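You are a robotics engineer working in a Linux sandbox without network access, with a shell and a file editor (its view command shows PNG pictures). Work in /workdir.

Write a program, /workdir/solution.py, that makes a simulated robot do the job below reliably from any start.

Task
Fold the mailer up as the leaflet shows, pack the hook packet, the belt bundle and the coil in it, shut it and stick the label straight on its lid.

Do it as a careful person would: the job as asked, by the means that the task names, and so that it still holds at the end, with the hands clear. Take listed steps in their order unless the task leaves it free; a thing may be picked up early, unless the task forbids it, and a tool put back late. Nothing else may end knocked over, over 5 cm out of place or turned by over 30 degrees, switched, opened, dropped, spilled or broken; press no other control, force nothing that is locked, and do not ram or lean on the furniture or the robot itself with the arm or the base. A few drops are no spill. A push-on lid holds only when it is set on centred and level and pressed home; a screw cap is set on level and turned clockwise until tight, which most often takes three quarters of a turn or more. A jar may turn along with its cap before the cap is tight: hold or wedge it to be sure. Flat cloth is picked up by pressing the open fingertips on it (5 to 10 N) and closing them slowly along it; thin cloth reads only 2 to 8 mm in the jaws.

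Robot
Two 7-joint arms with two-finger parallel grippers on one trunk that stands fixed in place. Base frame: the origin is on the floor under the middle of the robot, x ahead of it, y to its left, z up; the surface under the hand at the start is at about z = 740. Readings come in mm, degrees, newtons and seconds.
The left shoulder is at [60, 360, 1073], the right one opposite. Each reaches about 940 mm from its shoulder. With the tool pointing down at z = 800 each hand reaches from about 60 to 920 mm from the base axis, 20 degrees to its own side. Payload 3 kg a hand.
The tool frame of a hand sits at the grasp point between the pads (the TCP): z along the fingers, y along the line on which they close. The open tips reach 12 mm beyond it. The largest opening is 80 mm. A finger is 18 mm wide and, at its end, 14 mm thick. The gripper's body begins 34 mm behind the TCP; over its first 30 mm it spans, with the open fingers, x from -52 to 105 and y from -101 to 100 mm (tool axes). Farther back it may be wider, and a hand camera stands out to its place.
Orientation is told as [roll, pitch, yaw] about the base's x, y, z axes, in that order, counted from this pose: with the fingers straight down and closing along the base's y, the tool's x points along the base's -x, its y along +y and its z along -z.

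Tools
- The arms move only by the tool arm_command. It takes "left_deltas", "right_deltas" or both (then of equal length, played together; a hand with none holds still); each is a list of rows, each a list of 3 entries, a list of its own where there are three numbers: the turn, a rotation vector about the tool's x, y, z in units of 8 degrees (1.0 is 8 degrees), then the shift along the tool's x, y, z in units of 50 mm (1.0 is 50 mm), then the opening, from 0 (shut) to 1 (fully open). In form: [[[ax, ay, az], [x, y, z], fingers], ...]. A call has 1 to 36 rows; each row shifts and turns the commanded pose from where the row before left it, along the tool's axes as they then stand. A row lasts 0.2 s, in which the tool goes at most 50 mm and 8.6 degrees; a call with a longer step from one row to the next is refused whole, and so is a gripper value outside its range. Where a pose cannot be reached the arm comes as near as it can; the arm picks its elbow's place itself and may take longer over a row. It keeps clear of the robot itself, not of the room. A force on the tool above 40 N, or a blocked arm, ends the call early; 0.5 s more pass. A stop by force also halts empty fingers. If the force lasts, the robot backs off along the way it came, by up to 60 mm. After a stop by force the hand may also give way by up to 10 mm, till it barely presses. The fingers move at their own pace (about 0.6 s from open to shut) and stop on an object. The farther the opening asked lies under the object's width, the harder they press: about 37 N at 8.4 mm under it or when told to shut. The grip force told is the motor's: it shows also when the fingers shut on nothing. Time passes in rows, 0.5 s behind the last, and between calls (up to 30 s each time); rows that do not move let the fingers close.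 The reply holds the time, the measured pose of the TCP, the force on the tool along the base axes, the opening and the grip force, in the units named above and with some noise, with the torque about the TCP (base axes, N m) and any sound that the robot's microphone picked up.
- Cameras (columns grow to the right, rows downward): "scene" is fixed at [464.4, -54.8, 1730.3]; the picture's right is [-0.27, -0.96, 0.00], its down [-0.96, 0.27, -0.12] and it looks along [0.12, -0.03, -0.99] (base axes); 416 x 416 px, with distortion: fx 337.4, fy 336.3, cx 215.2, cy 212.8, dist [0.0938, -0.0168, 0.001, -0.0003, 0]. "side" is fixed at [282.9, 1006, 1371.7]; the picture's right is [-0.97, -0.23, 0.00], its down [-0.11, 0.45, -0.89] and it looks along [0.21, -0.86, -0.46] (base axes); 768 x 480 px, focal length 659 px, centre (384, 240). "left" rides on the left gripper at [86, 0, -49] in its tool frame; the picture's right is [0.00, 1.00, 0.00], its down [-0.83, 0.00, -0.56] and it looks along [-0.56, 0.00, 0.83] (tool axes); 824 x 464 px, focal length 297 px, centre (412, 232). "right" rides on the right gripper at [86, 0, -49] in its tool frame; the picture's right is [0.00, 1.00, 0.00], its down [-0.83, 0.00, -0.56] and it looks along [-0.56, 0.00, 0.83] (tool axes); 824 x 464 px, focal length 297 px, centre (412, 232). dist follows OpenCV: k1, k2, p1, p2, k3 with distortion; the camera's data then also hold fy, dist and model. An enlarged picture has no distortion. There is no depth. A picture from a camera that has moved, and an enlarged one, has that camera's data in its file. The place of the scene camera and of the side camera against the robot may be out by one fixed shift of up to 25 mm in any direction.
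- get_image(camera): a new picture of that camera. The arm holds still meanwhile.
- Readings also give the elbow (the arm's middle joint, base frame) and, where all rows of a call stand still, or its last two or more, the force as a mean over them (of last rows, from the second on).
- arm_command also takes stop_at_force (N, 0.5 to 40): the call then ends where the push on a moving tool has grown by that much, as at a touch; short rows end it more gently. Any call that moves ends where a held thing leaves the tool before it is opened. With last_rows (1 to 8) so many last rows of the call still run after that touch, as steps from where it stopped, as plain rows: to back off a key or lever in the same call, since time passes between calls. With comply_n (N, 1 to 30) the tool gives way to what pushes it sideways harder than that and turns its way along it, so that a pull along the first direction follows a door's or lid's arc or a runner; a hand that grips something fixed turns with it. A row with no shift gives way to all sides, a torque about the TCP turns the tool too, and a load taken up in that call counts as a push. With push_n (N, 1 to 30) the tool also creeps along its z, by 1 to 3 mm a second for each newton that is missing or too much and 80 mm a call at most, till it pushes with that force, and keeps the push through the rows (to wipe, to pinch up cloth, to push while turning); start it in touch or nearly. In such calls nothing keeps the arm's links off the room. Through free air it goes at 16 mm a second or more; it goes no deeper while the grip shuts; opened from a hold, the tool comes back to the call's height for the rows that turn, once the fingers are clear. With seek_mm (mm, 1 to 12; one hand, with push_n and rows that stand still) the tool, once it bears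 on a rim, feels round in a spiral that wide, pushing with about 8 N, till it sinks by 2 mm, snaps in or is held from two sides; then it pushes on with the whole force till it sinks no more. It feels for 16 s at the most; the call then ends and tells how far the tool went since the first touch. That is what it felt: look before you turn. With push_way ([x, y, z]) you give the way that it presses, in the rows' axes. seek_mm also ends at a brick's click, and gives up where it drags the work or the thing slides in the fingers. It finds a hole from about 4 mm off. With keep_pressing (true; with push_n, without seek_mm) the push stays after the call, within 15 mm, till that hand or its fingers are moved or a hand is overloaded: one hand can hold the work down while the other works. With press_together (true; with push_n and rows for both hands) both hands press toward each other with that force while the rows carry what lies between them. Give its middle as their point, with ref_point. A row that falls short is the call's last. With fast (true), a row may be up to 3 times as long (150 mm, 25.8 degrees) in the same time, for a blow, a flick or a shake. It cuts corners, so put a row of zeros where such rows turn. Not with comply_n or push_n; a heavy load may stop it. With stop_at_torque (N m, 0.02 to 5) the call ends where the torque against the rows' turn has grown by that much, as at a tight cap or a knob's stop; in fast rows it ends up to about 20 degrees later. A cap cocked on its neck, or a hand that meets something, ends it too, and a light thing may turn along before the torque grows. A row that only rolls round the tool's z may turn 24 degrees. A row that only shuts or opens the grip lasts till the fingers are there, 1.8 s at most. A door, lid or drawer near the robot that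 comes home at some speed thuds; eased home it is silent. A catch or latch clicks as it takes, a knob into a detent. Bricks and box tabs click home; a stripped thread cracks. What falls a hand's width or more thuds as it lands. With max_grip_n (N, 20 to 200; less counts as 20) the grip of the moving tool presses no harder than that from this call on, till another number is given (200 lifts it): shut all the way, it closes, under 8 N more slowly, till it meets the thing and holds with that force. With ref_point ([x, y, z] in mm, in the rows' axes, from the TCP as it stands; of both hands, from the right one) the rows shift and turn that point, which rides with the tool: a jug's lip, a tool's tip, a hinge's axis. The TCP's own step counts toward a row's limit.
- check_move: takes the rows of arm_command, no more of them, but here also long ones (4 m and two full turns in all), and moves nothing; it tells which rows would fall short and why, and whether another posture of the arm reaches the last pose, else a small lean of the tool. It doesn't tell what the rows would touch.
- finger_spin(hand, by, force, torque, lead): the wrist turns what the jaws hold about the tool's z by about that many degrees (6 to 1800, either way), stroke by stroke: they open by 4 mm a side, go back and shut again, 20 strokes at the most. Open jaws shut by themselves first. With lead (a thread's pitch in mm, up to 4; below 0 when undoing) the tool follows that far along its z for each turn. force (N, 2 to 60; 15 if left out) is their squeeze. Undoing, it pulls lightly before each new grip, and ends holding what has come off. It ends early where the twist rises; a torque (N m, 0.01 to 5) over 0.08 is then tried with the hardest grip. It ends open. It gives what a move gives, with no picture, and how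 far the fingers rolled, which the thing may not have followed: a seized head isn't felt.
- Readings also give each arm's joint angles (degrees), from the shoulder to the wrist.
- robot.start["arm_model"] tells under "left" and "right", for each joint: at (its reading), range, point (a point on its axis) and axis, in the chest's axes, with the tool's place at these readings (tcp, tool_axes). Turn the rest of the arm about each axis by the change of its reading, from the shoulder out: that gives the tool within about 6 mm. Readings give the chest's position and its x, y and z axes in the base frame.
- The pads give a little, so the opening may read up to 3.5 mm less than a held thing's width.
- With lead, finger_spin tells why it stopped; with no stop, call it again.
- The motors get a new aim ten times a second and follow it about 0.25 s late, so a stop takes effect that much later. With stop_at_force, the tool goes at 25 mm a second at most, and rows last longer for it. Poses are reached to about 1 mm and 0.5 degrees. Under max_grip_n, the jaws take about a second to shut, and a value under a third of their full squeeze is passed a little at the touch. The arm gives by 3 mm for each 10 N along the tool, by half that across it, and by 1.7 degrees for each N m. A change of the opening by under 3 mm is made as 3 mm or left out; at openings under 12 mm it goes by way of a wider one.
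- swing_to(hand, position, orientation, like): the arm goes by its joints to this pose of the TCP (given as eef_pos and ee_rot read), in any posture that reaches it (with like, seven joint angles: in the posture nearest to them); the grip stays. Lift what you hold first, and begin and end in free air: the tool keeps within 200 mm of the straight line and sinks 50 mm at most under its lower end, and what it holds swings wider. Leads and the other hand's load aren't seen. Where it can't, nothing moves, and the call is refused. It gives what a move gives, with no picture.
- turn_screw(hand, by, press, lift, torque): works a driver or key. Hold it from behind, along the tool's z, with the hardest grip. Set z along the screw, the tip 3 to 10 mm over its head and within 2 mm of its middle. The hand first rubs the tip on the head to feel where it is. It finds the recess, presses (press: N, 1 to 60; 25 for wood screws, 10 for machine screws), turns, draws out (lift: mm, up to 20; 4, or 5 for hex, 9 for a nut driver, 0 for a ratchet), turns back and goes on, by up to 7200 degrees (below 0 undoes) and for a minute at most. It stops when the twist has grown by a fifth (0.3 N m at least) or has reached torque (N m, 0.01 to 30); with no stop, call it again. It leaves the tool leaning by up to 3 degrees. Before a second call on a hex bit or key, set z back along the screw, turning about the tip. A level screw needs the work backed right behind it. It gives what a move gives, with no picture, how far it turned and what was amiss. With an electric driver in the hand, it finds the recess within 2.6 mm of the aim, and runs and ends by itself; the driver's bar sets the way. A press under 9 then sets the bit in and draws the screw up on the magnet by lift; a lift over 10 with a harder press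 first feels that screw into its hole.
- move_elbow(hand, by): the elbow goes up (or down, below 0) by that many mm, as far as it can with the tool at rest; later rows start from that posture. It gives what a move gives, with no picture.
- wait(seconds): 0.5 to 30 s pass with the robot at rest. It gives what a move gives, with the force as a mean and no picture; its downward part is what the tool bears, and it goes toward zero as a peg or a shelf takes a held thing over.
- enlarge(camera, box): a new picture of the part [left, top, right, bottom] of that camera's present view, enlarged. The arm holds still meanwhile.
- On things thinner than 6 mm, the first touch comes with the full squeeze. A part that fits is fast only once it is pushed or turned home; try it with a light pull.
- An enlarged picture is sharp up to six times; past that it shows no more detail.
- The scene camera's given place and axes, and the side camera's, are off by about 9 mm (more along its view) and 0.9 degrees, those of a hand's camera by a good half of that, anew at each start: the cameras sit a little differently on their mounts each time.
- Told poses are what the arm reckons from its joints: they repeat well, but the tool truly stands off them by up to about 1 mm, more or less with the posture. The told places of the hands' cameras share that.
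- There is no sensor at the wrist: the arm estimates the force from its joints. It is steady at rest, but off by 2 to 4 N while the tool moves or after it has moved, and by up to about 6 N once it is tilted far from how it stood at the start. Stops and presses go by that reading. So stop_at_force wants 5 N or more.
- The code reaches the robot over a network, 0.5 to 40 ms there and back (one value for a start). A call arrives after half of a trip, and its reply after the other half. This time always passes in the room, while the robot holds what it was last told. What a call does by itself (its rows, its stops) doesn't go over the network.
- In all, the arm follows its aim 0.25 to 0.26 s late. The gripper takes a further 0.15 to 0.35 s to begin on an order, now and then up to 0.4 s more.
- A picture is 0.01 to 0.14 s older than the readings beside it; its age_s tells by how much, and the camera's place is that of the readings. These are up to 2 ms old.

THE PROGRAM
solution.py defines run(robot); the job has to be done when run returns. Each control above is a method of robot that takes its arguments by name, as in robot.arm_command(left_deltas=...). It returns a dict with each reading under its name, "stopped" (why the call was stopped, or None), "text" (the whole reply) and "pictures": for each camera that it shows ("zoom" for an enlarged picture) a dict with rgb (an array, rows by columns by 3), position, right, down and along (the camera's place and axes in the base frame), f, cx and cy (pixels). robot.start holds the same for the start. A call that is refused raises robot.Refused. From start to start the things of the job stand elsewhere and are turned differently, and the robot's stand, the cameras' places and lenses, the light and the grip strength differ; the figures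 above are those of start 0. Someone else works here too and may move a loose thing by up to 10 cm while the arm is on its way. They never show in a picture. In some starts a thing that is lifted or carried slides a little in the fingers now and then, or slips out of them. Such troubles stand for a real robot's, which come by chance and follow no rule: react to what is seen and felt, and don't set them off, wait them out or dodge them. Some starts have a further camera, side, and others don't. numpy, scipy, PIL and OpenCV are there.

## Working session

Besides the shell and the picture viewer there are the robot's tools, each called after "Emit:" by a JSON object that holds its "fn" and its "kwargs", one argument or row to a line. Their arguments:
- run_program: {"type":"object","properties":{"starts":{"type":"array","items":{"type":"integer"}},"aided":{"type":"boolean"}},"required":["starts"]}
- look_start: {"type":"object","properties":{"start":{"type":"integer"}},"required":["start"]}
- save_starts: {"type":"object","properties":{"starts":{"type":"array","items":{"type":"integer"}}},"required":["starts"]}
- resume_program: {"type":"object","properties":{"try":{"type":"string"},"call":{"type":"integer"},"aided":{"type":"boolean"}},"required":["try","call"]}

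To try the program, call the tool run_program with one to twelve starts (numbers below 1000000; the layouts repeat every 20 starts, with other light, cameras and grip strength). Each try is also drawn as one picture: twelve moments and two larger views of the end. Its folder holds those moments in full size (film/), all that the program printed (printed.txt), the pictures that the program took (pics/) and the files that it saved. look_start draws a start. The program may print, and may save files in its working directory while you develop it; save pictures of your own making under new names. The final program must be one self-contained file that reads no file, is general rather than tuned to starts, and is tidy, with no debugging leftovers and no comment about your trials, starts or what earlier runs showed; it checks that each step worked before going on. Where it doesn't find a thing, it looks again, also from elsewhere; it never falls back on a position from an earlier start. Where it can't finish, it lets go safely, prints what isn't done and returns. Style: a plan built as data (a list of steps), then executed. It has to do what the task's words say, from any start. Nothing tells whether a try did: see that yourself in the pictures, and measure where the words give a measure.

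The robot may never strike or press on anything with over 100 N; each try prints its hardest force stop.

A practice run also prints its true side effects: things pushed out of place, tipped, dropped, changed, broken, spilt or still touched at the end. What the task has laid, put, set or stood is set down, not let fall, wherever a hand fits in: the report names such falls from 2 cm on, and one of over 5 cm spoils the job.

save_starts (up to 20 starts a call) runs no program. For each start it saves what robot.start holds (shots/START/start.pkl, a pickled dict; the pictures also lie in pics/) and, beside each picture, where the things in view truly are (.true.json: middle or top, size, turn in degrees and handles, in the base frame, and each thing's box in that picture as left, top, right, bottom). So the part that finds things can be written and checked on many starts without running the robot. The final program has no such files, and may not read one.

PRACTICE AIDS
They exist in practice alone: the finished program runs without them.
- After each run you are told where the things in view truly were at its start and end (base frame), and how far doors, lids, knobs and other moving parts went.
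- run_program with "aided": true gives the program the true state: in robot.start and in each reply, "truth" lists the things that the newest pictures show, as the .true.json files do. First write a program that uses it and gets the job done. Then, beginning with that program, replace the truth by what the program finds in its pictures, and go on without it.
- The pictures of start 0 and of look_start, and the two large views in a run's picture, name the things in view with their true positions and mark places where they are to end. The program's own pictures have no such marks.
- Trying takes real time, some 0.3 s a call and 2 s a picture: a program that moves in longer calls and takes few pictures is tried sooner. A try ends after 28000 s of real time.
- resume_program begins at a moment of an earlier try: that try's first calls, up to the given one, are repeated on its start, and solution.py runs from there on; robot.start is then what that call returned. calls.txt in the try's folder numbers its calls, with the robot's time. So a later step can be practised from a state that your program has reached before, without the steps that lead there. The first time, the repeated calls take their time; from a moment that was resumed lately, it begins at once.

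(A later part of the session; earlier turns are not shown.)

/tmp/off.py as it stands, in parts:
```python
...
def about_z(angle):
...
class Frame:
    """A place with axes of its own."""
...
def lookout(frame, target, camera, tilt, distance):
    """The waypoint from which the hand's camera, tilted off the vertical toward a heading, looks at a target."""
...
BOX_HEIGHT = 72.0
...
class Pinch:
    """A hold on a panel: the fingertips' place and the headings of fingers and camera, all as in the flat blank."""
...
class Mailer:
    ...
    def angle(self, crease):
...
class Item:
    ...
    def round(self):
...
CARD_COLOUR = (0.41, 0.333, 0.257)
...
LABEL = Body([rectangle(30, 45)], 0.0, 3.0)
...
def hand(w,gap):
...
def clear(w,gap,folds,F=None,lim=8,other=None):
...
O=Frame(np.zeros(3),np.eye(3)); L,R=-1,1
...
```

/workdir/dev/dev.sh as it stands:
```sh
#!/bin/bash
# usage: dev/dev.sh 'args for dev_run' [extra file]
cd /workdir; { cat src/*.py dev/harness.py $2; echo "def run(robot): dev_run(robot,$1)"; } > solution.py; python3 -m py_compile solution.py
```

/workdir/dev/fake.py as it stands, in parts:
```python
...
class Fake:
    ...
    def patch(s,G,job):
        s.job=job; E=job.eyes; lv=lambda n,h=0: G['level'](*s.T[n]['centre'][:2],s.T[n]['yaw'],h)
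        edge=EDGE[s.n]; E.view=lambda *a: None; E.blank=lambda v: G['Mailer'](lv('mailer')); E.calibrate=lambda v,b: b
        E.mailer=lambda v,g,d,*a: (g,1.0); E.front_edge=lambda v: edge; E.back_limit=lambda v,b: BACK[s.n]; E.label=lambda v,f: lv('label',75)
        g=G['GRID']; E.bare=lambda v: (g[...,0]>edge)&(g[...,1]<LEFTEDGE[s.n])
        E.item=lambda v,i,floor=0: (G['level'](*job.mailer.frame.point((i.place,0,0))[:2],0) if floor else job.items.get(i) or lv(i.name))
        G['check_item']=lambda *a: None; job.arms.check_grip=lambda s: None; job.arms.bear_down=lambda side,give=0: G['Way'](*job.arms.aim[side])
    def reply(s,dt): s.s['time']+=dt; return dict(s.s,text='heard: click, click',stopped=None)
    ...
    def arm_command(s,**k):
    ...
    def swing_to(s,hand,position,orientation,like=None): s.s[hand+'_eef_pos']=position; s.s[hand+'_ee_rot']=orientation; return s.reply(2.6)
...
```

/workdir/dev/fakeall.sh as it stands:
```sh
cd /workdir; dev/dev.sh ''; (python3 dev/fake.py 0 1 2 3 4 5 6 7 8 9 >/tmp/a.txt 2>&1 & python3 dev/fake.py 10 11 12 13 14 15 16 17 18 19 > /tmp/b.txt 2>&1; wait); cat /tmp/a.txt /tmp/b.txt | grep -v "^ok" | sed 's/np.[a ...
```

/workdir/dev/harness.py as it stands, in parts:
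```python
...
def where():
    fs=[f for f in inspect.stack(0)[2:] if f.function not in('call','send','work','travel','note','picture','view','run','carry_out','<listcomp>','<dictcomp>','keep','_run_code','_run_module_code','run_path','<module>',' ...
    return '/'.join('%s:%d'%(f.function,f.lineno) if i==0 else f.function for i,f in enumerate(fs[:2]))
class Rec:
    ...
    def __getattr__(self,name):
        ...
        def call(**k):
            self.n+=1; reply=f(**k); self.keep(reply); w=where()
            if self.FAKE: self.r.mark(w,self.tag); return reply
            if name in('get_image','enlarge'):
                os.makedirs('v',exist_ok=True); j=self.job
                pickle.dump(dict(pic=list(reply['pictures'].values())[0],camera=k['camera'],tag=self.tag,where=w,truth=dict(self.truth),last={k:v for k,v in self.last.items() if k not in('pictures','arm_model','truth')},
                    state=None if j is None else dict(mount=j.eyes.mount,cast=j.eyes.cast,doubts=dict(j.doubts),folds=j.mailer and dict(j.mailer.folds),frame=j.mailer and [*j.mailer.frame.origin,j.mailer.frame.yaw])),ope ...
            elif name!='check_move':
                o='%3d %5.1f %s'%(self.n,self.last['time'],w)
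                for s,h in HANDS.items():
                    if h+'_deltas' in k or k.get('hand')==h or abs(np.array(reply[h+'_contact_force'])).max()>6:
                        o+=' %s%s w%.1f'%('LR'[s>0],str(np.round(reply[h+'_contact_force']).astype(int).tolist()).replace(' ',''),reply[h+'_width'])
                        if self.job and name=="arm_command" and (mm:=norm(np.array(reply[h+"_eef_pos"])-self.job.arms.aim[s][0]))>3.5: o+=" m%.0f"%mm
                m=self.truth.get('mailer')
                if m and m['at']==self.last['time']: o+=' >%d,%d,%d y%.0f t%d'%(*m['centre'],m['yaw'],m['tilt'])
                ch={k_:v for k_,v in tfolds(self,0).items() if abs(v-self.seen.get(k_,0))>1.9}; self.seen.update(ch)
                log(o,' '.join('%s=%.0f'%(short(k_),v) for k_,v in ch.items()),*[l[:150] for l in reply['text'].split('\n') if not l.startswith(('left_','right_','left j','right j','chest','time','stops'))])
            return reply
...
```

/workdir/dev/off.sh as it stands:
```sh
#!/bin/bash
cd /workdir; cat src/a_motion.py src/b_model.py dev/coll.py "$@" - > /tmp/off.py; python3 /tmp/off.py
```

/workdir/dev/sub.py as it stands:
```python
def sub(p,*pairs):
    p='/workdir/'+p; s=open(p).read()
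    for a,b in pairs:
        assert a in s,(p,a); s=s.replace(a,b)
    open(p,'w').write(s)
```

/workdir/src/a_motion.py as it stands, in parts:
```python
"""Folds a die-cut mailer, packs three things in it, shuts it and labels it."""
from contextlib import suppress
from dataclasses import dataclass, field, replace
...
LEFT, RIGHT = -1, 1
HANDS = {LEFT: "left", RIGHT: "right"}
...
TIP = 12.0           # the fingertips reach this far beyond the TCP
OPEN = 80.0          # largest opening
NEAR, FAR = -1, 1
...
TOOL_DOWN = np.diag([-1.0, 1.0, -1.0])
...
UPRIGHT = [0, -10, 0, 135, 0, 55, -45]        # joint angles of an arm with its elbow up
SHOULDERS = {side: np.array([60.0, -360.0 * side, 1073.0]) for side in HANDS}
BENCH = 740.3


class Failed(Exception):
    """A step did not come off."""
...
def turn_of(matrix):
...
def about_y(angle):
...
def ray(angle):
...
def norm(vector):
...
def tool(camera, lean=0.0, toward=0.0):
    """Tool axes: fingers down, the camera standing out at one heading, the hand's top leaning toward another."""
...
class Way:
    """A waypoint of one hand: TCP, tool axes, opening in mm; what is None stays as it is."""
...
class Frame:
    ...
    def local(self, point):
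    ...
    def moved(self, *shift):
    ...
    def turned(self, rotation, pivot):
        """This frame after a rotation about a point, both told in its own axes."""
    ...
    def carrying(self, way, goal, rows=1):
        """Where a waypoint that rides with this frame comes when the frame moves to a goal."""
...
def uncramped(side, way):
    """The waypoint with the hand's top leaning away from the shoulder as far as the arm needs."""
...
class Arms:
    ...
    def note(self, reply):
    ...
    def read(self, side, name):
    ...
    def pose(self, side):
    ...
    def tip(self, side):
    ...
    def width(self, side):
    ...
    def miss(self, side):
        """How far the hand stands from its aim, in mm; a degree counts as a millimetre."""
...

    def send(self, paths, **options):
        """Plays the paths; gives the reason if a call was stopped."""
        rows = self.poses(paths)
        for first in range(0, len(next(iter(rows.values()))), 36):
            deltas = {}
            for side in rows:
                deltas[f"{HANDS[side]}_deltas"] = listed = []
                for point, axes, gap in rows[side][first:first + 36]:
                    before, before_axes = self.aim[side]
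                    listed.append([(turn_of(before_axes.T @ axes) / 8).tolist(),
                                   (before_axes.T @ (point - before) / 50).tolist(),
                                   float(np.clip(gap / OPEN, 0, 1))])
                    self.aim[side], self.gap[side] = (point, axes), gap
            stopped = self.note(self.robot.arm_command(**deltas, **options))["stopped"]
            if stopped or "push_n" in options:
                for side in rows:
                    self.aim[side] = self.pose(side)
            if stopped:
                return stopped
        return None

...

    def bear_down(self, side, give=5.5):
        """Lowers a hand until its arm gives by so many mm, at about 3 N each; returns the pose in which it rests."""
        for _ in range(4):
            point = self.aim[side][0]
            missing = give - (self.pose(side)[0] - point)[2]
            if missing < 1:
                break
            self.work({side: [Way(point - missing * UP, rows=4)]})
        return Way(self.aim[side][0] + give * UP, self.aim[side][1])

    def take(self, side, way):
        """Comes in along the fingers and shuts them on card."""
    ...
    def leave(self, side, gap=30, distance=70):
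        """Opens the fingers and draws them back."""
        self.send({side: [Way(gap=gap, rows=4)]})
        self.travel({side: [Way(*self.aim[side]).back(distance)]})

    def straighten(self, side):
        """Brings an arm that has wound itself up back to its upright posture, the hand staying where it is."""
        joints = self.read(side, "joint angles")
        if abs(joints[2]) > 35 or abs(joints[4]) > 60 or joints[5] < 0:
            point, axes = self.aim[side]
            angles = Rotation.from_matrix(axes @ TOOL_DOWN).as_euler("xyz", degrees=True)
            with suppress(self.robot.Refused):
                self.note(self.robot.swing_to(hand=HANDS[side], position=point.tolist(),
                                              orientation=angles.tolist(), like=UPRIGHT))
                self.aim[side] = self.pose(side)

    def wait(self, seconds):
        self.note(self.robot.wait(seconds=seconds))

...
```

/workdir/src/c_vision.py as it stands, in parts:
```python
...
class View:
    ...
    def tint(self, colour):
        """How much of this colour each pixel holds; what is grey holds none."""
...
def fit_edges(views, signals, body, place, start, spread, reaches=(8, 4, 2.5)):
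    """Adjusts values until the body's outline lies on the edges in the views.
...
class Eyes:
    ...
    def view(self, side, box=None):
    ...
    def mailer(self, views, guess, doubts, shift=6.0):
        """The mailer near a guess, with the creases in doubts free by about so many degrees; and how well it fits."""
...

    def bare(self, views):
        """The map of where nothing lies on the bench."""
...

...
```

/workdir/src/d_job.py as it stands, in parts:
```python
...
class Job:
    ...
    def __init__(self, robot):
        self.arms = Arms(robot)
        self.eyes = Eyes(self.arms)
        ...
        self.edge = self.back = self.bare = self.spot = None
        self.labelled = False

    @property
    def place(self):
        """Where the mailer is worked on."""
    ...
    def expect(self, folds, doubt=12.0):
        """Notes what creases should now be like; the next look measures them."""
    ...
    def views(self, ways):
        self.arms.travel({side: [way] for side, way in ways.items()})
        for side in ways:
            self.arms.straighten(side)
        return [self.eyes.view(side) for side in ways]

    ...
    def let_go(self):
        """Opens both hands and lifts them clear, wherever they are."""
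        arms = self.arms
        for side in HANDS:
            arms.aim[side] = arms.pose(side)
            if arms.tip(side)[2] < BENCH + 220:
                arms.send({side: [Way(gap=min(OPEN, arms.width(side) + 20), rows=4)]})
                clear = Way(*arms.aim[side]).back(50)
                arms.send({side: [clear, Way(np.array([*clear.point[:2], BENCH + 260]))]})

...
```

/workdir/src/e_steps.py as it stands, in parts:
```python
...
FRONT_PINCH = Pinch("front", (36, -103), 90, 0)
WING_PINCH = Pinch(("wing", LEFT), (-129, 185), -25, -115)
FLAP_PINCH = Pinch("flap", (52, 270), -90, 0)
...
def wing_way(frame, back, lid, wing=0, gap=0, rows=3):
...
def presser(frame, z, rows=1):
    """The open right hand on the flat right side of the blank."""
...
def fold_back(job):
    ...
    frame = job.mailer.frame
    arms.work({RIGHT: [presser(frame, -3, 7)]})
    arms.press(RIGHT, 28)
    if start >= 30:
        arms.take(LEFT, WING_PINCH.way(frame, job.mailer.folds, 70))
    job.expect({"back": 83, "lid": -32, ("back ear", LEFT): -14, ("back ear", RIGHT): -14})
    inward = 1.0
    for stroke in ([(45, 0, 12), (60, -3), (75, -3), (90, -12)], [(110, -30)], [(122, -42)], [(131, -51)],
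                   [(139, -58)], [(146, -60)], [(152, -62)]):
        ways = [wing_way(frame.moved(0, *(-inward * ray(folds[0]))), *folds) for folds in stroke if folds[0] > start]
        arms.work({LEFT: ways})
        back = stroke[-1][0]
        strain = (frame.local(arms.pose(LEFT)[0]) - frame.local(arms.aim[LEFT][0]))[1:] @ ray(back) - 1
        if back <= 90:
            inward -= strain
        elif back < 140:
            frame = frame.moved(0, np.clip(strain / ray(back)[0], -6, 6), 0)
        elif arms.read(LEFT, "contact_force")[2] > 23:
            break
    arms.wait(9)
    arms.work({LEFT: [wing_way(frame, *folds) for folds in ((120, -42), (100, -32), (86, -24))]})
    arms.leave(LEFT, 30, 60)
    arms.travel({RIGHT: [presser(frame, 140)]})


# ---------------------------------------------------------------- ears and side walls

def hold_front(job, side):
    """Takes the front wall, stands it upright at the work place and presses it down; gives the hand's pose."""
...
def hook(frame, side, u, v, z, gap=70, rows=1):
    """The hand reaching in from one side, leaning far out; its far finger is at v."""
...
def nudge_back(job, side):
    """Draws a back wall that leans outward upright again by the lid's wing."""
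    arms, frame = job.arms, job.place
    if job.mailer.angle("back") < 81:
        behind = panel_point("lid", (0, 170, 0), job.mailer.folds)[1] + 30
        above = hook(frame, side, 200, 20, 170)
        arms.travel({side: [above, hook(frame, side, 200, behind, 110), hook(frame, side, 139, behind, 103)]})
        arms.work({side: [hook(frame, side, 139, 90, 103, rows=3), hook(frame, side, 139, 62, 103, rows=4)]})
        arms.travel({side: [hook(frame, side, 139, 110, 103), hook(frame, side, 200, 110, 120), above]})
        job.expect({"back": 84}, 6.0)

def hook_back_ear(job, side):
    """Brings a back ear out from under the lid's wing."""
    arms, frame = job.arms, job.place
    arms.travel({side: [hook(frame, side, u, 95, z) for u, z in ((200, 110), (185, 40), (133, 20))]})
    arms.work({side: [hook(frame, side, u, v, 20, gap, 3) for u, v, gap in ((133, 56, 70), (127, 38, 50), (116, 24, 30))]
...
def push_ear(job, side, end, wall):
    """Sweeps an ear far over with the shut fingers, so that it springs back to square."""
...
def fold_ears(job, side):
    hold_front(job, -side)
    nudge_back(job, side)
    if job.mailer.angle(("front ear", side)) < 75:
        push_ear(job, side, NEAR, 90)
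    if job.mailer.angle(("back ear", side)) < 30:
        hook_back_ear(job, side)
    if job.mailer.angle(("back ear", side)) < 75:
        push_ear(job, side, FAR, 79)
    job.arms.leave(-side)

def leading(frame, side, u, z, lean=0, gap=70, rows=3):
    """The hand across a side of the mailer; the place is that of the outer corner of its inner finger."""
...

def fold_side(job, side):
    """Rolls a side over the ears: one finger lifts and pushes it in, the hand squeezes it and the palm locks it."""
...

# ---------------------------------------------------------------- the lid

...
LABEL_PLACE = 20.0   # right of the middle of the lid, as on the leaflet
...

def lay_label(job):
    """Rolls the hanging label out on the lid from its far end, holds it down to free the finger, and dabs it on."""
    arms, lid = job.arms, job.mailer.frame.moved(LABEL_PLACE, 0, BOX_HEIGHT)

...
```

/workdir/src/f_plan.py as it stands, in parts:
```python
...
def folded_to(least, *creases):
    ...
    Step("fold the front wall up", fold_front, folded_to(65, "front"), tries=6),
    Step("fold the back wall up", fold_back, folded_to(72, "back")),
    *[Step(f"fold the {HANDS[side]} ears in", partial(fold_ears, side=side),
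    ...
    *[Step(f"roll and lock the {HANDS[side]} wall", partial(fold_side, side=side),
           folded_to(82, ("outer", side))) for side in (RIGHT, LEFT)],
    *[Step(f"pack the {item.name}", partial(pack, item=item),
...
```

```bash
cd /workdir; python3 - <<'E'
import sys; sys.path.insert(0,'dev')
from sub import sub
s=open('src/a_motion.py').read()
i=s.index('    def send(self, paths'); j=s.index('    def bear_down(')
s=s[:i]+'''    def play(self, rows, **options):
        """Sends rows of poses in one call; gives the reason if it was stopped."""
        for side, poses in rows.items():
            options[f"{HANDS[side]}_deltas"] = deltas = []
            for point, axes, gap in poses:
                before, before_axes = self.aim[side]
                deltas.append([(turn_of(before_axes.T @ axes) / 8).tolist(),
                               (before_axes.T @ (point - before) / 50).tolist(), float(np.clip(gap / OPEN, 0, 1))])
                self.aim[side], self.gap[side] = (point, axes), gap
        stopped = self.note(self.robot.arm_command(**options))["stopped"]
        if stopped:
            self.aim = {side: self.pose(side) for side in HANDS}
        return stopped

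    def send(self, paths, despite=(), **options):
        """Plays the paths, going on twice at most after stops of the given kinds; gives the reason if it ends early."""
        rows, resumed = self.poses(paths), 0
        while count := max(map(len, rows.values())):
            resting = {side: [(*self.aim[side], self.gap[side])] * count for side in HANDS}
            stopped = self.play({side: poses[:36] for side, poses in rows.items()}, **options)
            if not stopped:
                rows = {side: poses[36:] for side, poses in rows.items()}
            elif resumed < 2 and any(kind in stopped for kind in despite):
                rows, done, resumed = {**resting, **rows}, int(re.search(r"row (\\d+)", stopped)[1]), resumed + 1
                rejoin = self.poses({side: [Way(*poses[done - 1], rows=4)] for side, poses in rows.items()})
                rows = {side: rejoin[side] + poses[done:] for side, poses in rows.items()}
            else:
                return stopped
        return None

    def work(self, paths, despite=(JOLT,)):
        """A move that touches things on its way; card that snaps over may jolt the hand."""
        stopped = self.send(paths, despite)
        if stopped:
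            raise Failed(stopped)

    def travel(self, paths):
        """A move that ends in free air, where the hands have to arrive."""
        self.work({side: [uncramped(side, way) for way in path] for side, path in paths.items()}, despite=())
        goals = {side: Way(*self.aim[side]) for side in paths}
        for attempt in range(3):
            late = [side for side in paths if self.miss(side) > 1.8]
            if not late:
                return
            if attempt:
                self.aim.update({side: self.pose(side) for side in late})
            self.work({side: [goals[side], Way()] for side in late}, despite=())
        if any(self.miss(side) > 4 for side in paths):
            raise Failed("a hand did not get where it was sent")

    def visit(self, ways):
        """Goes to waypoints high over the bench; an arm that has wound itself up swings back to its upright posture."""
        ways = {side: uncramped(side, way) for side, way in ways.items()}
        self.send({side: [way, Way()] for side, way in ways.items()})
        for side, way in ways.items():
            joints = self.read(side, "joint angles")
            if abs(joints[2]) > 35 or abs(joints[4]) > 60 or joints[5] < 0 or norm(self.pose(side)[0] - way.point) > 15:
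                angles = Rotation.from_matrix(way.axes @ TOOL_DOWN).as_euler("xyz", degrees=True)
                with suppress(self.robot.Refused):
                    self.note(self.robot.swing_to(hand=HANDS[side], position=way.point.tolist(),
                                                  orientation=angles.tolist(), like=UPRIGHT))
                    self.aim[side] = self.pose(side)

'''+s[j:]
i=s.index('    def straighten('); j=s.index('    def wait(')
s=s[:i]+s[j:]
s=s.replace('from contextlib','import re\nfrom contextlib').replace('BENCH = 740.3\n','BENCH = 740.3\nJOLT, SNAP = "passed its limit", "left the tool"   # from the reasons for which a call is stopped\n')
s=s.replace("self.send({side: [Way(gap=gap, rows=4)]})\n        self.travel({side: [Way(*self.aim[side]).back(distance)]})","self.work({side: [Way(gap=gap, rows=4)]})\n        self.travel({side: [Way(*self.aim[side]).back(distance)]})")
open('src/a_motion.py','w').write(s)

sub('src/d_job.py',('''        self.arms.travel({side: [way] for side, way in ways.items()})
        for side in ways:
            self.arms.straighten(side)
''','''        self.arms.visit(ways)
'''),
('''        self.labelled = False
''','''        self.locked, self.labelled = set(), False
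'''),
('''        """Opens both hands and lifts them clear, wherever they are."""
        arms = self.arms
        for side in HANDS:
            arms.aim[side] = arms.pose(side)
            if arms.tip(side)[2] < BENCH + 220:
                arms.send({side: [Way(gap=min(OPEN, arms.width(side) + 20), rows=4)]})
''','''        """Sets down what the hands carry, opens them and lifts them clear, wherever they are."""
        arms = self.arms
        for side in sorted(HANDS, key=lambda side: arms.width(side) < 5):
            arms.aim[side] = arms.pose(side)
            if arms.tip(side)[2] < BENCH + 220:
                if arms.gap[side] == 0 and arms.width(side) > 30:
                    arms.send({side: [Way(np.array([*arms.aim[side][0][:2], BENCH + TIP + 5]))]}, stop_at_force=7)
                arms.send({side: [Way(gap=min(OPEN, arms.width(side) + 30), rows=4)]})
'''))

s=open('src/e_steps.py').read()
s=s.replace('Pinch(("wing", LEFT), (-129, 185), -25, -115)','Pinch(("wing", LEFT), (-129, 188), -25, -115)')
i=s.index('    arms.work({RIGHT: [presser(frame, -3, 7)]})'); j=s.index('# ---------------------------------------------------------------- ears and side')
s=s[:i]+'''    arms.work({RIGHT: [presser(frame, -3, 7)]})
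    arms.bear_down(RIGHT, 10.5)
    if start >= 30:
        arms.take(LEFT, WING_PINCH.way(frame, job.mailer.folds, 70))
    job.expect({"back": 86, "lid": -28, ("back ear", LEFT): -20, ("back ear", RIGHT): -20})
    inward = 1.0
    for stroke in ([(45, 0, 12), (60, -3), (75, -3), (90, -12)], [(110, -30)], [(122, -42)], [(131, -51)],
                   [(139, -58)], [(146, -60)], [(152, -62)], [(157, -64)], [(162, -66)]):
        ways = [wing_way(frame.moved(0, *(-inward * ray(folds[0]))), *folds) for folds in stroke if folds[0] > start]
        arms.work({LEFT: ways or [Way()]})
        back = stroke[-1][0]
        strain = (frame.local(arms.pose(LEFT)[0]) - frame.local(arms.aim[LEFT][0]))[1:] @ ray(back) - 1
        if back <= 90:
            inward -= strain
        elif back < 140:
            frame = frame.moved(0, np.clip(strain / ray(back)[0], -6, 6), 0)
        elif arms.read(LEFT, "contact_force")[2] > 20:
            arms.wait(3)
            if arms.read(LEFT, "contact_force")[2] > 25:
                break
    arms.wait(10)
    arms.work({LEFT: [wing_way(frame, *folds) for folds in ((140, -56), (120, -42), (100, -32), (88, -26))]})
    arms.leave(LEFT, 30, 60)
    arms.travel({RIGHT: [presser(frame, 140)]})


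'''+s[j:]
s=s.replace('''    if job.mailer.angle("back") < 81:
        behind''','''    if job.mailer.angle("back") < 89:
        behind''').replace('job.expect({"back": 84}, 6.0)','job.expect({"back": 86}, 6.0)').replace('hook(frame, side, 139, 62, 103, rows=4)','hook(frame, side, 139, 59, 103, rows=4)')
s=s.replace('''        arms.travel({side: [hook(frame, side, 139, 110, 103), hook''','''        arms.travel({side: [hook(frame, side, 139, 110, 103, rows=8), hook''')
s=s.replace('''    hold_front(job, -side)
    nudge_back(job, side)
    if job.mailer.angle(("front ear", side)) < 75:
        push_ear(job, side, NEAR, 90)
    if job.mailer.angle(("back ear", side)) < 30:
        hook_back_ear(job, side)
    if job.mailer.angle(("back ear", side)) < 75:
        push_ear(job, side, FAR, 79)
''','''    hold_front(job, -side)
    if job.mailer.angle(("back ear", side)) < 30:
        hook_back_ear(job, side)
    job.arms.travel({side: [job.place.way((side * 190, -40, 130), tool(-90), 0)]})
    for end, ear, wall in ((NEAR, "front ear", 90), (FAR, "back ear", 83)):
        if job.mailer.angle((ear, side)) < 75:
            push_ear(job, side, end, wall)
''')
s=s.replace('''[hook(frame, side, u, 95, z) for u, z in''','''[hook(frame, side, u, 98, z) for u, z in''')
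i=s.index('def fold_side('); j=s.index('# ---------------------------------------------------------------- the lid')
s=s[:i]+'''def roll_side(job, side, held):
    """The holding hand tilts the mailer; one finger goes under the flat side, lifts it and pushes it over the ears."""
    arms, frame = job.arms, job.place
    arms.travel({side: [leading(frame, side, 270, 130, 20, rows=1)]})
    arms.work({-side: [frame.carrying(held, frame.turned(about_y(-12 * side), (-155 * side, 0, 0)), 10)]})
    arms.travel({side: [leading(frame, side, 262, 60, 20, rows=1)]})
    arms.work({side: [leading(frame, side, 231, 60, 20)]})
    arms.work({side: [leading(frame, side, 211, 63, 20)], -side: [replace(held, rows=10)]})
    arms.bear_down(-side)
    arms.work({side: [leading(frame, side, *place) for place in (
        (188, 88, 18), (158, 106, 13), (125, 116, 8), (98, 118, 4), (72, 110), (54, 90), (48, 70), (48, 55))]})


def gather_side(job, side):
    """For a side that has sprung open: one finger pushes its outer wall upright, the other tips its inner wall in."""
    def way(u, z, lean, gap, rows=3):
        axes = about_y(side * lean) @ tool(-90)
        return job.place.way((side * u, -3, z), axes, gap, at=(0, side * np.sign(axes[0, 1]) * gap / 2, TIP), rows=rows)

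    job.arms.travel({side: [way(200, 120, 50, 70, 1), way(170, 38, 50, 70, 1)]})
    job.arms.work({side: [way(*place) for place in (
        (150, 38, 50, 70), (128, 46, 50, 70), (107, 52, 50, 70), (107, 52, 25, 62), (109, 50, 0, 55))]})


def fold_side(job, side):
    """Rolls a side over the ears, squeezes it and presses it down with the palm until its tabs click."""
    arms, frame, clicks = job.arms, job.place, job.arms.clicks

    def astride(z, gap, rows=5):
        return [frame.way((side * 99.7, -3, z), tool(-90), gap, rows=rows), Way()]

    held = hold_front(job, -side)
    if not job.locked:
        nudge_back(job, side)
    walls = [(panel, side) for panel in ("outer", "top", "inner")]
    flat = job.mailer.angle(walls[0]) < 25
    job.expect(dict(zip(walls, (52, 38, 64))), 25.0)
    roll_side(job, side, held) if flat else gather_side(job, side)
    arms.work({side: [leading(frame, side, u, z, gap=gap, rows=5)
                      for u, z, gap in ((48, 42, 55), (56, 33, 42), (70, 29, 24))]}, (JOLT, SNAP))
    arms.work({-side: [replace(held, rows=3)]})
    for depth in (13, 11):
        for z, gap in ((31, 7), (20, 7), (depth, 7), (depth, 20)):
            arms.work({side: astride(z, gap)}, (JOLT, SNAP))
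        if arms.clicks >= clicks + 2:
            job.locked.add(side)
            job.expect(dict.fromkeys(walls, 90.0), 3.0)
            break
        arms.work({side: astride(31, 24)})
    arms.work({side: astride(40, OPEN)})
    arms.travel({side: astride(130, OPEN, 1)})
    arms.leave(-side)


'''+s[j:]
open('src/e_steps.py','w').write(s)
sub('src/f_plan.py',('''           folded_to(82, ("outer", side))) for side in (RIGHT, LEFT)],''','''           lambda job, side=side: side in job.locked, tries=4) for side in (RIGHT, LEFT)],'''),
('folded_to(72, "back")','folded_to(80, "back")'))
E
dev/off.sh <<'E'
side=R
for u,z,lean,gap,f in ((200,120,50,70,(51,38,66)),(170,38,50,70,(51,38,66)),(150,38,50,70,(51,38,66)),(128,46,50,70,(62,38,66)),(107,52,50,70,(88,38,66)),(107,52,25,62,(88,45,70)),(109,50,0,55,(88,60,75))):
    axes=about_y(side*lean)@tool(-90); w=O.way((side*u,-3,z),axes,gap,at=(0,side*np.sign(axes[0,1])*gap/2,TIP))
    print(u,z,lean,clear(w,gap,{'front':90,'back':85,'lid':-27,('front ear',R):90,('back ear',R):88,**dict(zip([(p,R) for p in('outer','top','inner')],f))},lim=12))
E
```

```text
200 120 50 
170 38 50 
150 38 50 f+/innerR 8
128 46 50 f-/outerR -18, f-/topR 7
107 52 50 f-/frontearR 6, f-/backearR 5, f-/outerR 1
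107 52 25 f-/frontearR 6, f-/backearR 5, f-/outerR 1, f-/topR 9
109 50 0 f+/innerR 12, f-/frontearR 8, f-/backearR 6, f-/outerR 2, f-/topR 3, f-/innerR 9
```

```bash
cd /workdir; python3 - <<'E'
import sys; sys.path.insert(0,'dev')
from sub import sub
sub('src/c_vision.py',('''    def bare(self, views):''','''    def label_on(self, views, lid):
        """The label's u, v and turn against a frame on the lid; None if it is not there."""
        def place(values):
            return [Frame(lid.point((*values[:2], 0)), lid.axes @ about_z(values[2]))]

        values, share = fit_edges(views, [1 - view.tint(CARD_COLOUR) for view in views], LABEL, place,
                                  np.zeros(3), [8, 8, 6], (12, 8, 4, 2.5))
        return values if share > 0.5 else None

    def bare(self, views):'''))
sub('src/e_steps.py',('''    lay_label(job)
    job.labelled = True
''','''    job.eyes.view(RIGHT), job.eyes.view(LEFT)
    lay_label(job)
    lid = job.mailer.frame.moved(LABEL_PLACE, 0, BOX_HEIGHT)
    found = job.eyes.label_on(job.views({RIGHT: lookout(lid, (0, 0, 0), 0, 15, 200)}), lid)
    print(found)
    job.labelled = found is not None
'''),
('''    roll_side(job, side, held) if flat else gather_side(job, side)
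''','''    if flat:
        roll_side(job, side, held)
    else:
        gather_side(job, side)
'''))
sub('dev/harness.py',('''                        if self.job and name=="arm_command" and (mm:=norm(np.array(reply[h+"_eef_pos"])-self.job.arms.aim[s][0]))>3.5: o+=" m%.0f"%mm
''','''                        if self.job and name=="arm_command" and (mm:=norm(np.array(reply[h+"_eef_pos"])-self.job.arms.aim[s][0]))>1.8: o+=" m%.0f"%mm
                        q=reply[h+'_joint angles']
                        if abs(q[2])>45 or abs(q[4])>70 or q[5]<12: o+=' J%s'%str(np.round(q).astype(int).tolist()).replace(' ','')
'''),
('''            if name in('get_image','enlarge'):''','''            if name not in('get_image','enlarge','check_move'):
                pickle.dump(dict(n=self.n,name=name,where=w,args=k,reply={k_:v for k_,v in reply.items() if k_ not in('pictures','truth')},aim=dict(self.job.arms.aim),truth={t['name']:t for t in reply.get('truth') or []}),open('moves.pkl','ab'))
            if name in('get_image','enlarge'):'''),
("'call','send',","'call','play','visit','send',"))
sub('dev/fake.py',("E.label=lambda v,f: lv('label',75)","E.label=lambda v,f: lv('label',75); E.label_on=lambda v,l: 1"))
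E
bash dev/fakeall.sh 2>&1 | tail -40
```

```text
1;0  667 spot ((460), -10);1;1  668 spot ((460), -10);1;2  672 spot ((460), -10);1;3  680 spot ((460), -10);1;4  655 spot ((460), -10);1;5  682 spot ((460), -10);1;6  687 spot ((460), -10);1;7  692 spot ((460), -10);1;8  674 spot ((460), -10);1;9  668 spot ((460), -10);1;10  680 spot ((460), -10);1;11  670 spot ((460), 50);1;12  657 spot ((460), -10);1;13  685 spot ((460), -10);1;14  696 spot ((460), -10);1;15  659 spot ((460), -10);1;16  662 spot ((460), -10);1;17  658 spot ((460), -10);1;18  673 spot ((460), -10);1;19  671 spot ((460), -10);
0 
1 
2 
3 
4 
5 
6 
7 
8 Lpick/pack=183 Lpack:1119=192 Rpeel_label/stick_label=215 Rlay_label/stick_label=188
9 Ltake/lift_wing=691
10 
11 Ltake/lift_wing=691 Rshut_lid:1450=693 Lshut_lid:1454=207
12 
13 Lpick/clear_the_way=210 Lclear_the_way:1054=194
14 
15 Lpick/clear_the_way=211 Lpick/pack=184 Lpack:1119=192
16 
17 
18 
19 
```

```bash
cd /workdir; dev/dev.sh ''
```

```text
(no output)
```

Emit:
{"fn": "run_program", "kwargs": {
  "starts": [0,2,8,11],
  "aided": true
}}

```text
start 0: the program ran to its end; ended at 885 s after 354 calls; force stops 0; side effects: none; picture: runs/076_start0/film.png
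truly, at the start (base frame, mm): mailer middle [458.0, -29.0, 741.0], turned -102.0 degrees; hook packet middle [670.0, 162.0, 748.0], turned -180.0 degrees; mailer inside top [462.0, -30.0, 743.0], turned -102.0 degrees; belt bundle middle [433.0, 276.0, 748.0], turned 98.0 degrees; coil middle [629.0, 254.0, 748.0], turned -105.0 degrees; label middle [618.0, -351.0, 815.0], turned -90.0 degrees; mailer left inner wall middle [501.0, 179.0, 741.0], turned to 0.0 degrees (shut 90.0, open 0.0); mailer right back ear middle [518.0, -168.0, 741.0], turned to 0.0 degrees (shut 90.0, open 0.0); mailer right wall top middle [422.0, -202.0, 741.0], turned to 0.0 degrees (shut 90.0, open 0.0); mailer right outer wall middle [430.0, -164.0, 741.0], turned to -0.0 degrees (shut 90.0, open 0.0); mailer left wall top middle [494.0, 143.0, 741.0], turned to 0.0 degrees (shut 90.0, open 0.0); mailer right inner wall middle [414.0, -238.0, 741.0], turned to 0.0 degrees (shut 90.0, open 0.0); mailer right lid wing middle [605.0, -180.0, 741.0], turned to 0.0 degrees (shut 90.0, open 0.0); mailer left outer wall middle [486.0, 106.0, 741.0], turned to -0.0 degrees (shut 90.0, open 0.0); mailer right front ear middle [347.0, -133.0, 741.0], turned to -0.0 degrees (shut 90.0, open 0.0); mailer left front ear middle [398.0, 110.0, 741.0], turned to -0.0 degrees (shut 90.0, open 0.0)
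truly, at the end (base frame, mm): mailer middle [470.0, -14.0, 741.0], turned -93.0 degrees; hook packet middle [470.0, -15.0, 751.0], turned 177.0 degrees; mailer inside top [474.0, -14.0, 743.0], turned -93.0 degrees; belt bundle middle [465.0, -71.0, 751.0], turned 143.0 degrees; coil middle [472.0, 40.0, 751.0], turned -60.0 degrees; label middle [639.0, -353.0, 815.0], turned -90.0 degrees; mailer left wall top middle [474.0, 86.0, 810.0], turned to 93.1 degrees (shut 90.0, open 0.0); mailer right wall top middle [465.0, -114.0, 811.0], turned to 87.9 degrees (shut 90.0, open 0.0); mailer left lid wing middle [476.0, 76.0, 783.0], turned to 93.7 degrees (shut 90.0, open 0.0); mailer left outer wall middle [475.0, 90.0, 776.0], turned to 89.6 degrees (shut 90.0, open 0.0); mailer right lid wing middle [467.0, -104.0, 783.0], turned to 92.9 degrees (shut 90.0, open 0.0); mailer left back ear middle [504.0, 85.0, 774.0], turned to 89.5 degrees (shut 90.0, open 0.0); mailer right outer wall middle [465.0, -117.0, 776.0], turned to 89.6 degrees (shut 90.0, open 0.0); mailer left inner wall middle [474.0, 83.0, 776.0], turned to 86.3 degrees (shut 90.0, open 0.0); mailer right back ear middle [494.0, -115.0, 774.0], turned to 89.5 degrees (shut 90.0, open 0.0); mailer right inner wall middle [465.0, -110.0, 777.0], turned to 91.5 degrees (shut 90.0, open 0.0)
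truly, parts that move: mailer left inner wall turns from 90 (shut) to 0 (open) degrees: 0 at the start, -0.1 to 107.7 on the way, 86.3 at the end; mailer right back ear turns from 90 (shut) to 0 (open) degrees: 0 at the start, -56.2 to 144.8 on the way, 89.5 at the end; mailer right wall top turns from 90 (shut) to 0 (open) degrees: 0 at the start, -0.6 to 98.2 on the way, 87.9 at the end; mailer right outer wall turns from 90 (shut) to 0 (open) degrees: -0 at the start, -4.4 to 90.3 on the way, 89.6 at the end; mailer left wall top turns from 90 (shut) to 0 (open) degrees: 0 at the start, -0.1 to 99.2 on the way, 93.1 at the end; mailer right inner wall turns from 90 (shut) to 0 (open) degrees: 0 at the start, 0 to 109.4 on the way, 91.5 at the end; mailer right lid wing turns from 90 (shut) to 0 (open) degrees: 0 at the start, -0.1 to 158.4 on the way, 92.9 at the end; mailer left outer wall turns from 90 (shut) to 0 (open) degrees: -0 at the start, -0.7 to 90.4 on the way, 89.6 at the end
None
None
GAVE UP at stick the label on : the check does not hold

start 2: the program ran to its end; ended at 671 s after 267 calls; force stops 13, the hardest at 45 N; side effects: none; picture: runs/076_start2/film.png
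truly, at the start (base frame, mm): mailer middle [483.0, 18.0, 741.0], turned -113.0 degrees; hook packet middle [561.0, 451.0, 748.0], turned 102.0 degrees; mailer inside top [487.0, 16.0, 743.0], turned -113.0 degrees; belt bundle middle [370.0, 338.0, 748.0], turned -117.0 degrees; coil middle [482.0, 321.0, 748.0], turned 93.0 degrees; label middle [527.0, -330.0, 815.0], turned -123.0 degrees; mailer right outer wall middle [429.0, -109.0, 741.0], turned to -0.0 degrees (shut 90.0, open 0.0); mailer right back ear middle [514.0, -130.0, 741.0], turned to 0.0 degrees (shut 90.0, open 0.0); mailer left front ear middle [452.0, 166.0, 741.0], turned to -0.0 degrees (shut 90.0, open 0.0); mailer right wall top middle [414.0, -144.0, 741.0], turned to 0.0 degrees (shut 90.0, open 0.0); mailer back wall middle [565.0, -17.0, 741.0], turned to -0.0 degrees (shut 90.0, open 0.0); mailer right front ear middle [354.0, -62.0, 741.0], turned to -0.0 degrees (shut 90.0, open 0.0); mailer left inner wall middle [567.0, 214.0, 741.0], turned to 0.0 degrees (shut 90.0, open 0.0); mailer right inner wall middle [399.0, -178.0, 741.0], turned to 0.0 degrees (shut 90.0, open 0.0); mailer left wall top middle [552.0, 180.0, 741.0], turned to 0.0 degrees (shut 90.0, open 0.0); mailer right lid wing middle [598.0, -159.0, 741.0], turned to 0.0 degrees (shut 90.0, open 0.0)
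truly, at the end (base frame, mm): mailer middle [481.0, 172.0, 741.0], turned -90.0 degrees; hook packet middle [621.0, 492.0, 748.0], turned 102.0 degrees; mailer inside top [485.0, 172.0, 743.0], turned -90.0 degrees; belt bundle middle [372.0, 494.0, 748.0], turned -117.0 degrees; coil middle [481.0, 490.0, 748.0], turned 93.0 degrees; label middle [527.0, -330.0, 815.0], turned -123.0 degrees; mailer left lid wing middle [561.0, 289.0, 856.0], turned to 4.0 degrees (shut 90.0, open 0.0); mailer right lid wing middle [562.0, 54.0, 855.0], turned to 1.1 degrees (shut 90.0, open 0.0); mailer tuck flap middle [606.0, 171.0, 926.0], turned to -0.0 degrees (shut 90.0, open 0.0); mailer left wall top middle [481.0, 272.0, 810.0], turned to 91.1 degrees (shut 90.0, open 0.0); mailer right wall top middle [480.0, 71.0, 811.0], turned to 87.7 degrees (shut 90.0, open 0.0); mailer lid middle [563.0, 171.0, 855.0], turned to -30.9 degrees (shut 90.0, open 0.0); mailer left outer wall middle [481.0, 275.0, 776.0], turned to 89.6 degrees (shut 90.0, open 0.0); mailer left back ear middle [511.0, 272.0, 775.0], turned to 89.5 degrees (shut 90.0, open 0.0); mailer right outer wall middle [480.0, 68.0, 776.0], turned to 89.6 degrees (shut 90.0, open 0.0); mailer right back ear middle [511.0, 71.0, 775.0], turned to 89.5 degrees (shut 90.0, open 0.0)
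truly, parts that move: mailer right outer wall turns from 90 (shut) to 0 (open) degrees: -0 at the start, -5.1 to 90.3 on the way, 89.6 at the end; mailer right back ear turns from 90 (shut) to 0 (open) degrees: 0 at the start, -64.3 to 141.9 on the way, 89.5 at the end; mailer left front ear turns from 90 (shut) to 0 (open) degrees: -0 at the start, -0.7 to 162.3 on the way, 89.5 at the end; mailer right wall top turns from 90 (shut) to 0 (open) degrees: 0 at the start, -0.6 to 97.7 on the way, 87.7 at the end; mailer back wall turns from 90 (shut) to 0 (open) degrees: -0 at the start, -1.2 to 91.1 on the way, 89.5 at the end; mailer right front ear turns from 90 (shut) to 0 (open) degrees: -0 at the start, -0 to 167.1 on the way, 89.5 at the end; mailer left inner wall turns from 90 (shut) to 0 (open) degrees: 0 at the start, 0 to 106.6 on the way, 88.3 at the end; mailer right inner wall turns from 90 (shut) to 0 (open) degrees: 0 at the start, 0 to 103.1 on the way, 91.7 at the end
Trouble at 'roll and lock the left wall': stopped in row 4 (left hand): the force on the tool passed its limit at 42 N (the readings are from after the stop); the commanded pose is now the measured one
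Trouble at 'roll and lock the left wall': stopped in row 4 (left hand): the force on the tool passed its limit at 45 N (the readings are from after the stop); the commanded pose is now the measured one
Trouble at 'roll and lock the left wall': stopped in row 4 (left hand): the force on the tool passed its limit at 43 N (the readings are from after the stop); the commanded pose is now the measured one
Trouble at 'roll and lock the left wall': stopped in row 4 (left hand): the force on the tool passed its limit at 42 N (the readings are from after the stop); the commanded pose is now the measured one
GAVE UP at roll and lock the left wall : the check does not hold

start 8: the program ran to its end; ended at 703 s after 291 calls; force stops 1, the hardest at 49 N; side effects: none; picture: runs/076_start8/film.png
truly, at the start (base frame, mm): mailer middle [526.0, -182.0, 741.0], turned 89.0 degrees; hook packet middle [310.0, 327.0, 748.0], turned -56.0 degrees; mailer inside top [522.0, -182.0, 743.0], turned 89.0 degrees; belt bundle middle [483.0, 300.0, 748.0], turned 152.0 degrees; coil middle [404.0, 148.0, 748.0], turned 119.0 degrees; label middle [393.0, -500.0, 815.0], turned -114.0 degrees; mailer left front ear middle [610.0, -308.0, 741.0], turned to -0.0 degrees (shut 90.0, open 0.0); mailer left wall top middle [522.0, -358.0, 741.0], turned to 0.0 degrees (shut 90.0, open 0.0); mailer left outer wall middle [523.0, -320.0, 741.0], turned to -0.0 degrees (shut 90.0, open 0.0); mailer left inner wall middle [521.0, -395.0, 741.0], turned to 0.0 degrees (shut 90.0, open 0.0); mailer front wall middle [614.0, -184.0, 741.0], turned to 0.0 degrees (shut 90.0, open 0.0); mailer left back ear middle [436.0, -304.0, 741.0], turned to 0.0 degrees (shut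 90.0, open 0.0); label feeder middle [427.0, -516.0, 777.0], turned -114.0 degrees; mailer right inner wall middle [531.0, 31.0, 741.0], turned to 0.0 degrees (shut 90.0, open 0.0); mailer right wall top middle [530.0, -7.0, 741.0], turned to 0.0 degrees (shut 90.0, open 0.0); mailer back wall middle [437.0, -180.0, 741.0], turned to -0.0 degrees (shut 90.0, open 0.0)
truly, at the end (base frame, mm): mailer middle [486.0, 12.0, 741.0], turned -90.0 degrees; hook packet middle [310.0, 327.0, 748.0], turned -56.0 degrees; mailer inside top [490.0, 12.0, 743.0], turned -90.0 degrees; belt bundle middle [485.0, -42.0, 751.0], turned -165.0 degrees; coil middle [488.0, 66.0, 751.0], turned 166.0 degrees; label middle [393.0, -500.0, 815.0], turned -114.0 degrees; mailer left lid wing middle [571.0, 129.0, 854.0], turned to 3.5 degrees (shut 90.0, open 0.0); mailer right lid wing middle [571.0, -106.0, 853.0], turned to 1.2 degrees (shut 90.0, open 0.0); mailer tuck flap middle [607.0, 11.0, 926.0], turned to 27.9 degrees (shut 90.0, open 0.0); mailer left wall top middle [487.0, 112.0, 810.0], turned to 93.3 degrees (shut 90.0, open 0.0); mailer right wall top middle [486.0, -88.0, 811.0], turned to 88.3 degrees (shut 90.0, open 0.0); mailer lid middle [572.0, 11.0, 853.0], turned to -35.2 degrees (shut 90.0, open 0.0); mailer left outer wall middle [487.0, 115.0, 776.0], turned to 89.6 degrees (shut 90.0, open 0.0); mailer left back ear middle [518.0, 112.0, 775.0], turned to 89.5 degrees (shut 90.0, open 0.0); mailer left inner wall middle [487.0, 108.0, 776.0], turned to 86.1 degrees (shut 90.0, open 0.0); mailer right outer wall middle [486.0, -92.0, 776.0], turned to 89.6 degrees (shut 90.0, open 0.0)
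truly, parts that move: mailer left front ear turns from 90 (shut) to 0 (open) degrees: -0 at the start, -1.3 to 162.7 on the way, 89.5 at the end; mailer left wall top turns from 90 (shut) to 0 (open) degrees: 0 at the start, -0.2 to 99.1 on the way, 93.3 at the end; mailer left outer wall turns from 90 (shut) to 0 (open) degrees: -0 at the start, -0.4 to 90.3 on the way, 89.6 at the end; mailer left inner wall turns from 90 (shut) to 0 (open) degrees: 0 at the start, -0.2 to 107.3 on the way, 86.1 at the end; mailer front wall turns from 90 (shut) to 0 (open) degrees: 0 at the start, 0 to 126.8 on the way, 90.1 at the end; mailer left back ear turns from 90 (shut) to 0 (open) degrees: 0 at the start, -62.5 to 149.3 on the way, 89.5 at the end; mailer right inner wall turns from 90 (shut) to 0 (open) degrees: 0 at the start, 0 to 107.9 on the way, 91.1 at the end; mailer right wall top turns from 90 (shut) to 0 (open) degrees: 0 at the start, -0.6 to 99.3 on the way, 88.3 at the end
Trouble at 'pack the coil': the coil does not stay where it is seen
Trouble at 'pack the coil': the coil does not stay where it is seen
Trouble at 'pack the coil': stopped in row 2 (left hand): the force on the tool passed its limit at 49 N (the readings are from after the stop); the commanded pose is now the measured one
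GAVE UP at pack the coil : the check does not hold

start 11: the program ran to its end; ended at 675 s after 277 calls; force stops 12, the hardest at 48 N; side effects: none; picture: runs/076_start11/film.png
truly, at the start (base frame, mm): mailer middle [454.0, 48.0, 741.0], turned -94.0 degrees; hook packet middle [637.0, 293.0, 748.0], turned -105.0 degrees; mailer inside top [458.0, 48.0, 743.0], turned -94.0 degrees; belt bundle middle [368.0, 273.0, 748.0], turned -110.0 degrees; coil middle [513.0, 370.0, 748.0], turned -172.0 degrees; label middle [586.0, -205.0, 815.0], turned -79.0 degrees; mailer right back ear middle [533.0, -81.0, 741.0], turned to 0.0 degrees (shut 90.0, open 0.0); mailer left inner wall middle [469.0, 261.0, 741.0], turned to 0.0 degrees (shut 90.0, open 0.0); mailer back wall middle [543.0, 42.0, 741.0], turned to -0.0 degrees (shut 90.0, open 0.0); mailer right lid wing middle [621.0, -81.0, 741.0], turned to 0.0 degrees (shut 90.0, open 0.0); label feeder middle [623.0, -198.0, 777.0], turned -79.0 degrees; mailer left wall top middle [467.0, 224.0, 741.0], turned to 0.0 degrees (shut 90.0, open 0.0); mailer right outer wall middle [445.0, -90.0, 741.0], turned to -0.0 degrees (shut 90.0, open 0.0); mailer lid middle [629.0, 36.0, 741.0], turned to -0.0 degrees (shut 90.0, open 0.0); mailer right wall top middle [442.0, -127.0, 741.0], turned to 0.0 degrees (shut 90.0, open 0.0); mailer left outer wall middle [464.0, 186.0, 741.0], turned to -0.0 degrees (shut 90.0, open 0.0)
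truly, at the end (base frame, mm): mailer middle [481.0, 191.0, 741.0], turned -90.0 degrees; hook packet middle [621.0, 512.0, 748.0], turned -105.0 degrees; mailer inside top [485.0, 191.0, 743.0], turned -90.0 degrees; belt bundle middle [370.0, 511.0, 748.0], turned -110.0 degrees; coil middle [511.0, 511.0, 748.0], turned -172.0 degrees; label middle [586.0, -205.0, 815.0], turned -79.0 degrees; mailer left lid wing middle [563.0, 308.0, 855.0], turned to 3.7 degrees (shut 90.0, open 0.0); mailer right lid wing middle [563.0, 73.0, 855.0], turned to 0.9 degrees (shut 90.0, open 0.0); mailer left wall top middle [481.0, 291.0, 810.0], turned to 90.7 degrees (shut 90.0, open 0.0); mailer right wall top middle [481.0, 91.0, 811.0], turned to 85.3 degrees (shut 90.0, open 0.0); mailer tuck flap middle [608.0, 191.0, 925.0], turned to 0.7 degrees (shut 90.0, open 0.0); mailer lid middle [564.0, 191.0, 855.0], turned to -32.1 degrees (shut 90.0, open 0.0); mailer left outer wall middle [481.0, 295.0, 776.0], turned to 89.6 degrees (shut 90.0, open 0.0); mailer left back ear middle [512.0, 291.0, 775.0], turned to 89.5 degrees (shut 90.0, open 0.0); mailer right outer wall middle [481.0, 88.0, 776.0], turned to 89.6 degrees (shut 90.0, open 0.0); mailer right back ear middle [511.0, 91.0, 775.0], turned to 89.5 degrees (shut 90.0, open 0.0)
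truly, parts that move: mailer right back ear turns from 90 (shut) to 0 (open) degrees: 0 at the start, -68.5 to 145.5 on the way, 89.5 at the end; mailer left inner wall turns from 90 (shut) to 0 (open) degrees: 0 at the start, -0.1 to 107.8 on the way, 88.7 at the end; mailer back wall turns from 90 (shut) to 0 (open) degrees: -0 at the start, -0.7 to 91.9 on the way, 89.5 at the end; mailer right lid wing turns from 90 (shut) to 0 (open) degrees: 0 at the start, 0 to 8.3 on the way, 0.9 at the end; mailer left wall top turns from 90 (shut) to 0 (open) degrees: 0 at the start, 0 to 99.1 on the way, 90.7 at the end; mailer right outer wall turns from 90 (shut) to 0 (open) degrees: -0 at the start, -5.5 to 90.3 on the way, 89.6 at the end; mailer lid turns from 90 (shut) to 0 (open) degrees: -0 at the start, -36.2 to 13.7 on the way, -32.1 at the end; mailer right wall top turns from 90 (shut) to 0 (open) degrees: 0 at the start, -0.6 to 99.1 on the way, 85.3 at the end
Trouble at 'roll and lock the left wall': stopped in row 4 (left hand): the force on the tool passed its limit at 42 N (the readings are from after the stop); the commanded pose is now the measured one
Trouble at 'roll and lock the left wall': stopped in row 4 (left hand): the force on the tool passed its limit at 48 N (the readings are from after the stop); the commanded pose is now the measured one
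Trouble at 'roll and lock the left wall': stopped in row 4 (left hand): the force on the tool passed its limit at 42 N (the readings are from after the stop); the commanded pose is now the measured one
Trouble at 'roll and lock the left wall': stopped in row 4 (left hand): the force on the tool passed its limit at 45 N (the readings are from after the stop); the commanded pose is now the measured one
GAVE UP at roll and lock the left wall : the check does not hold
```

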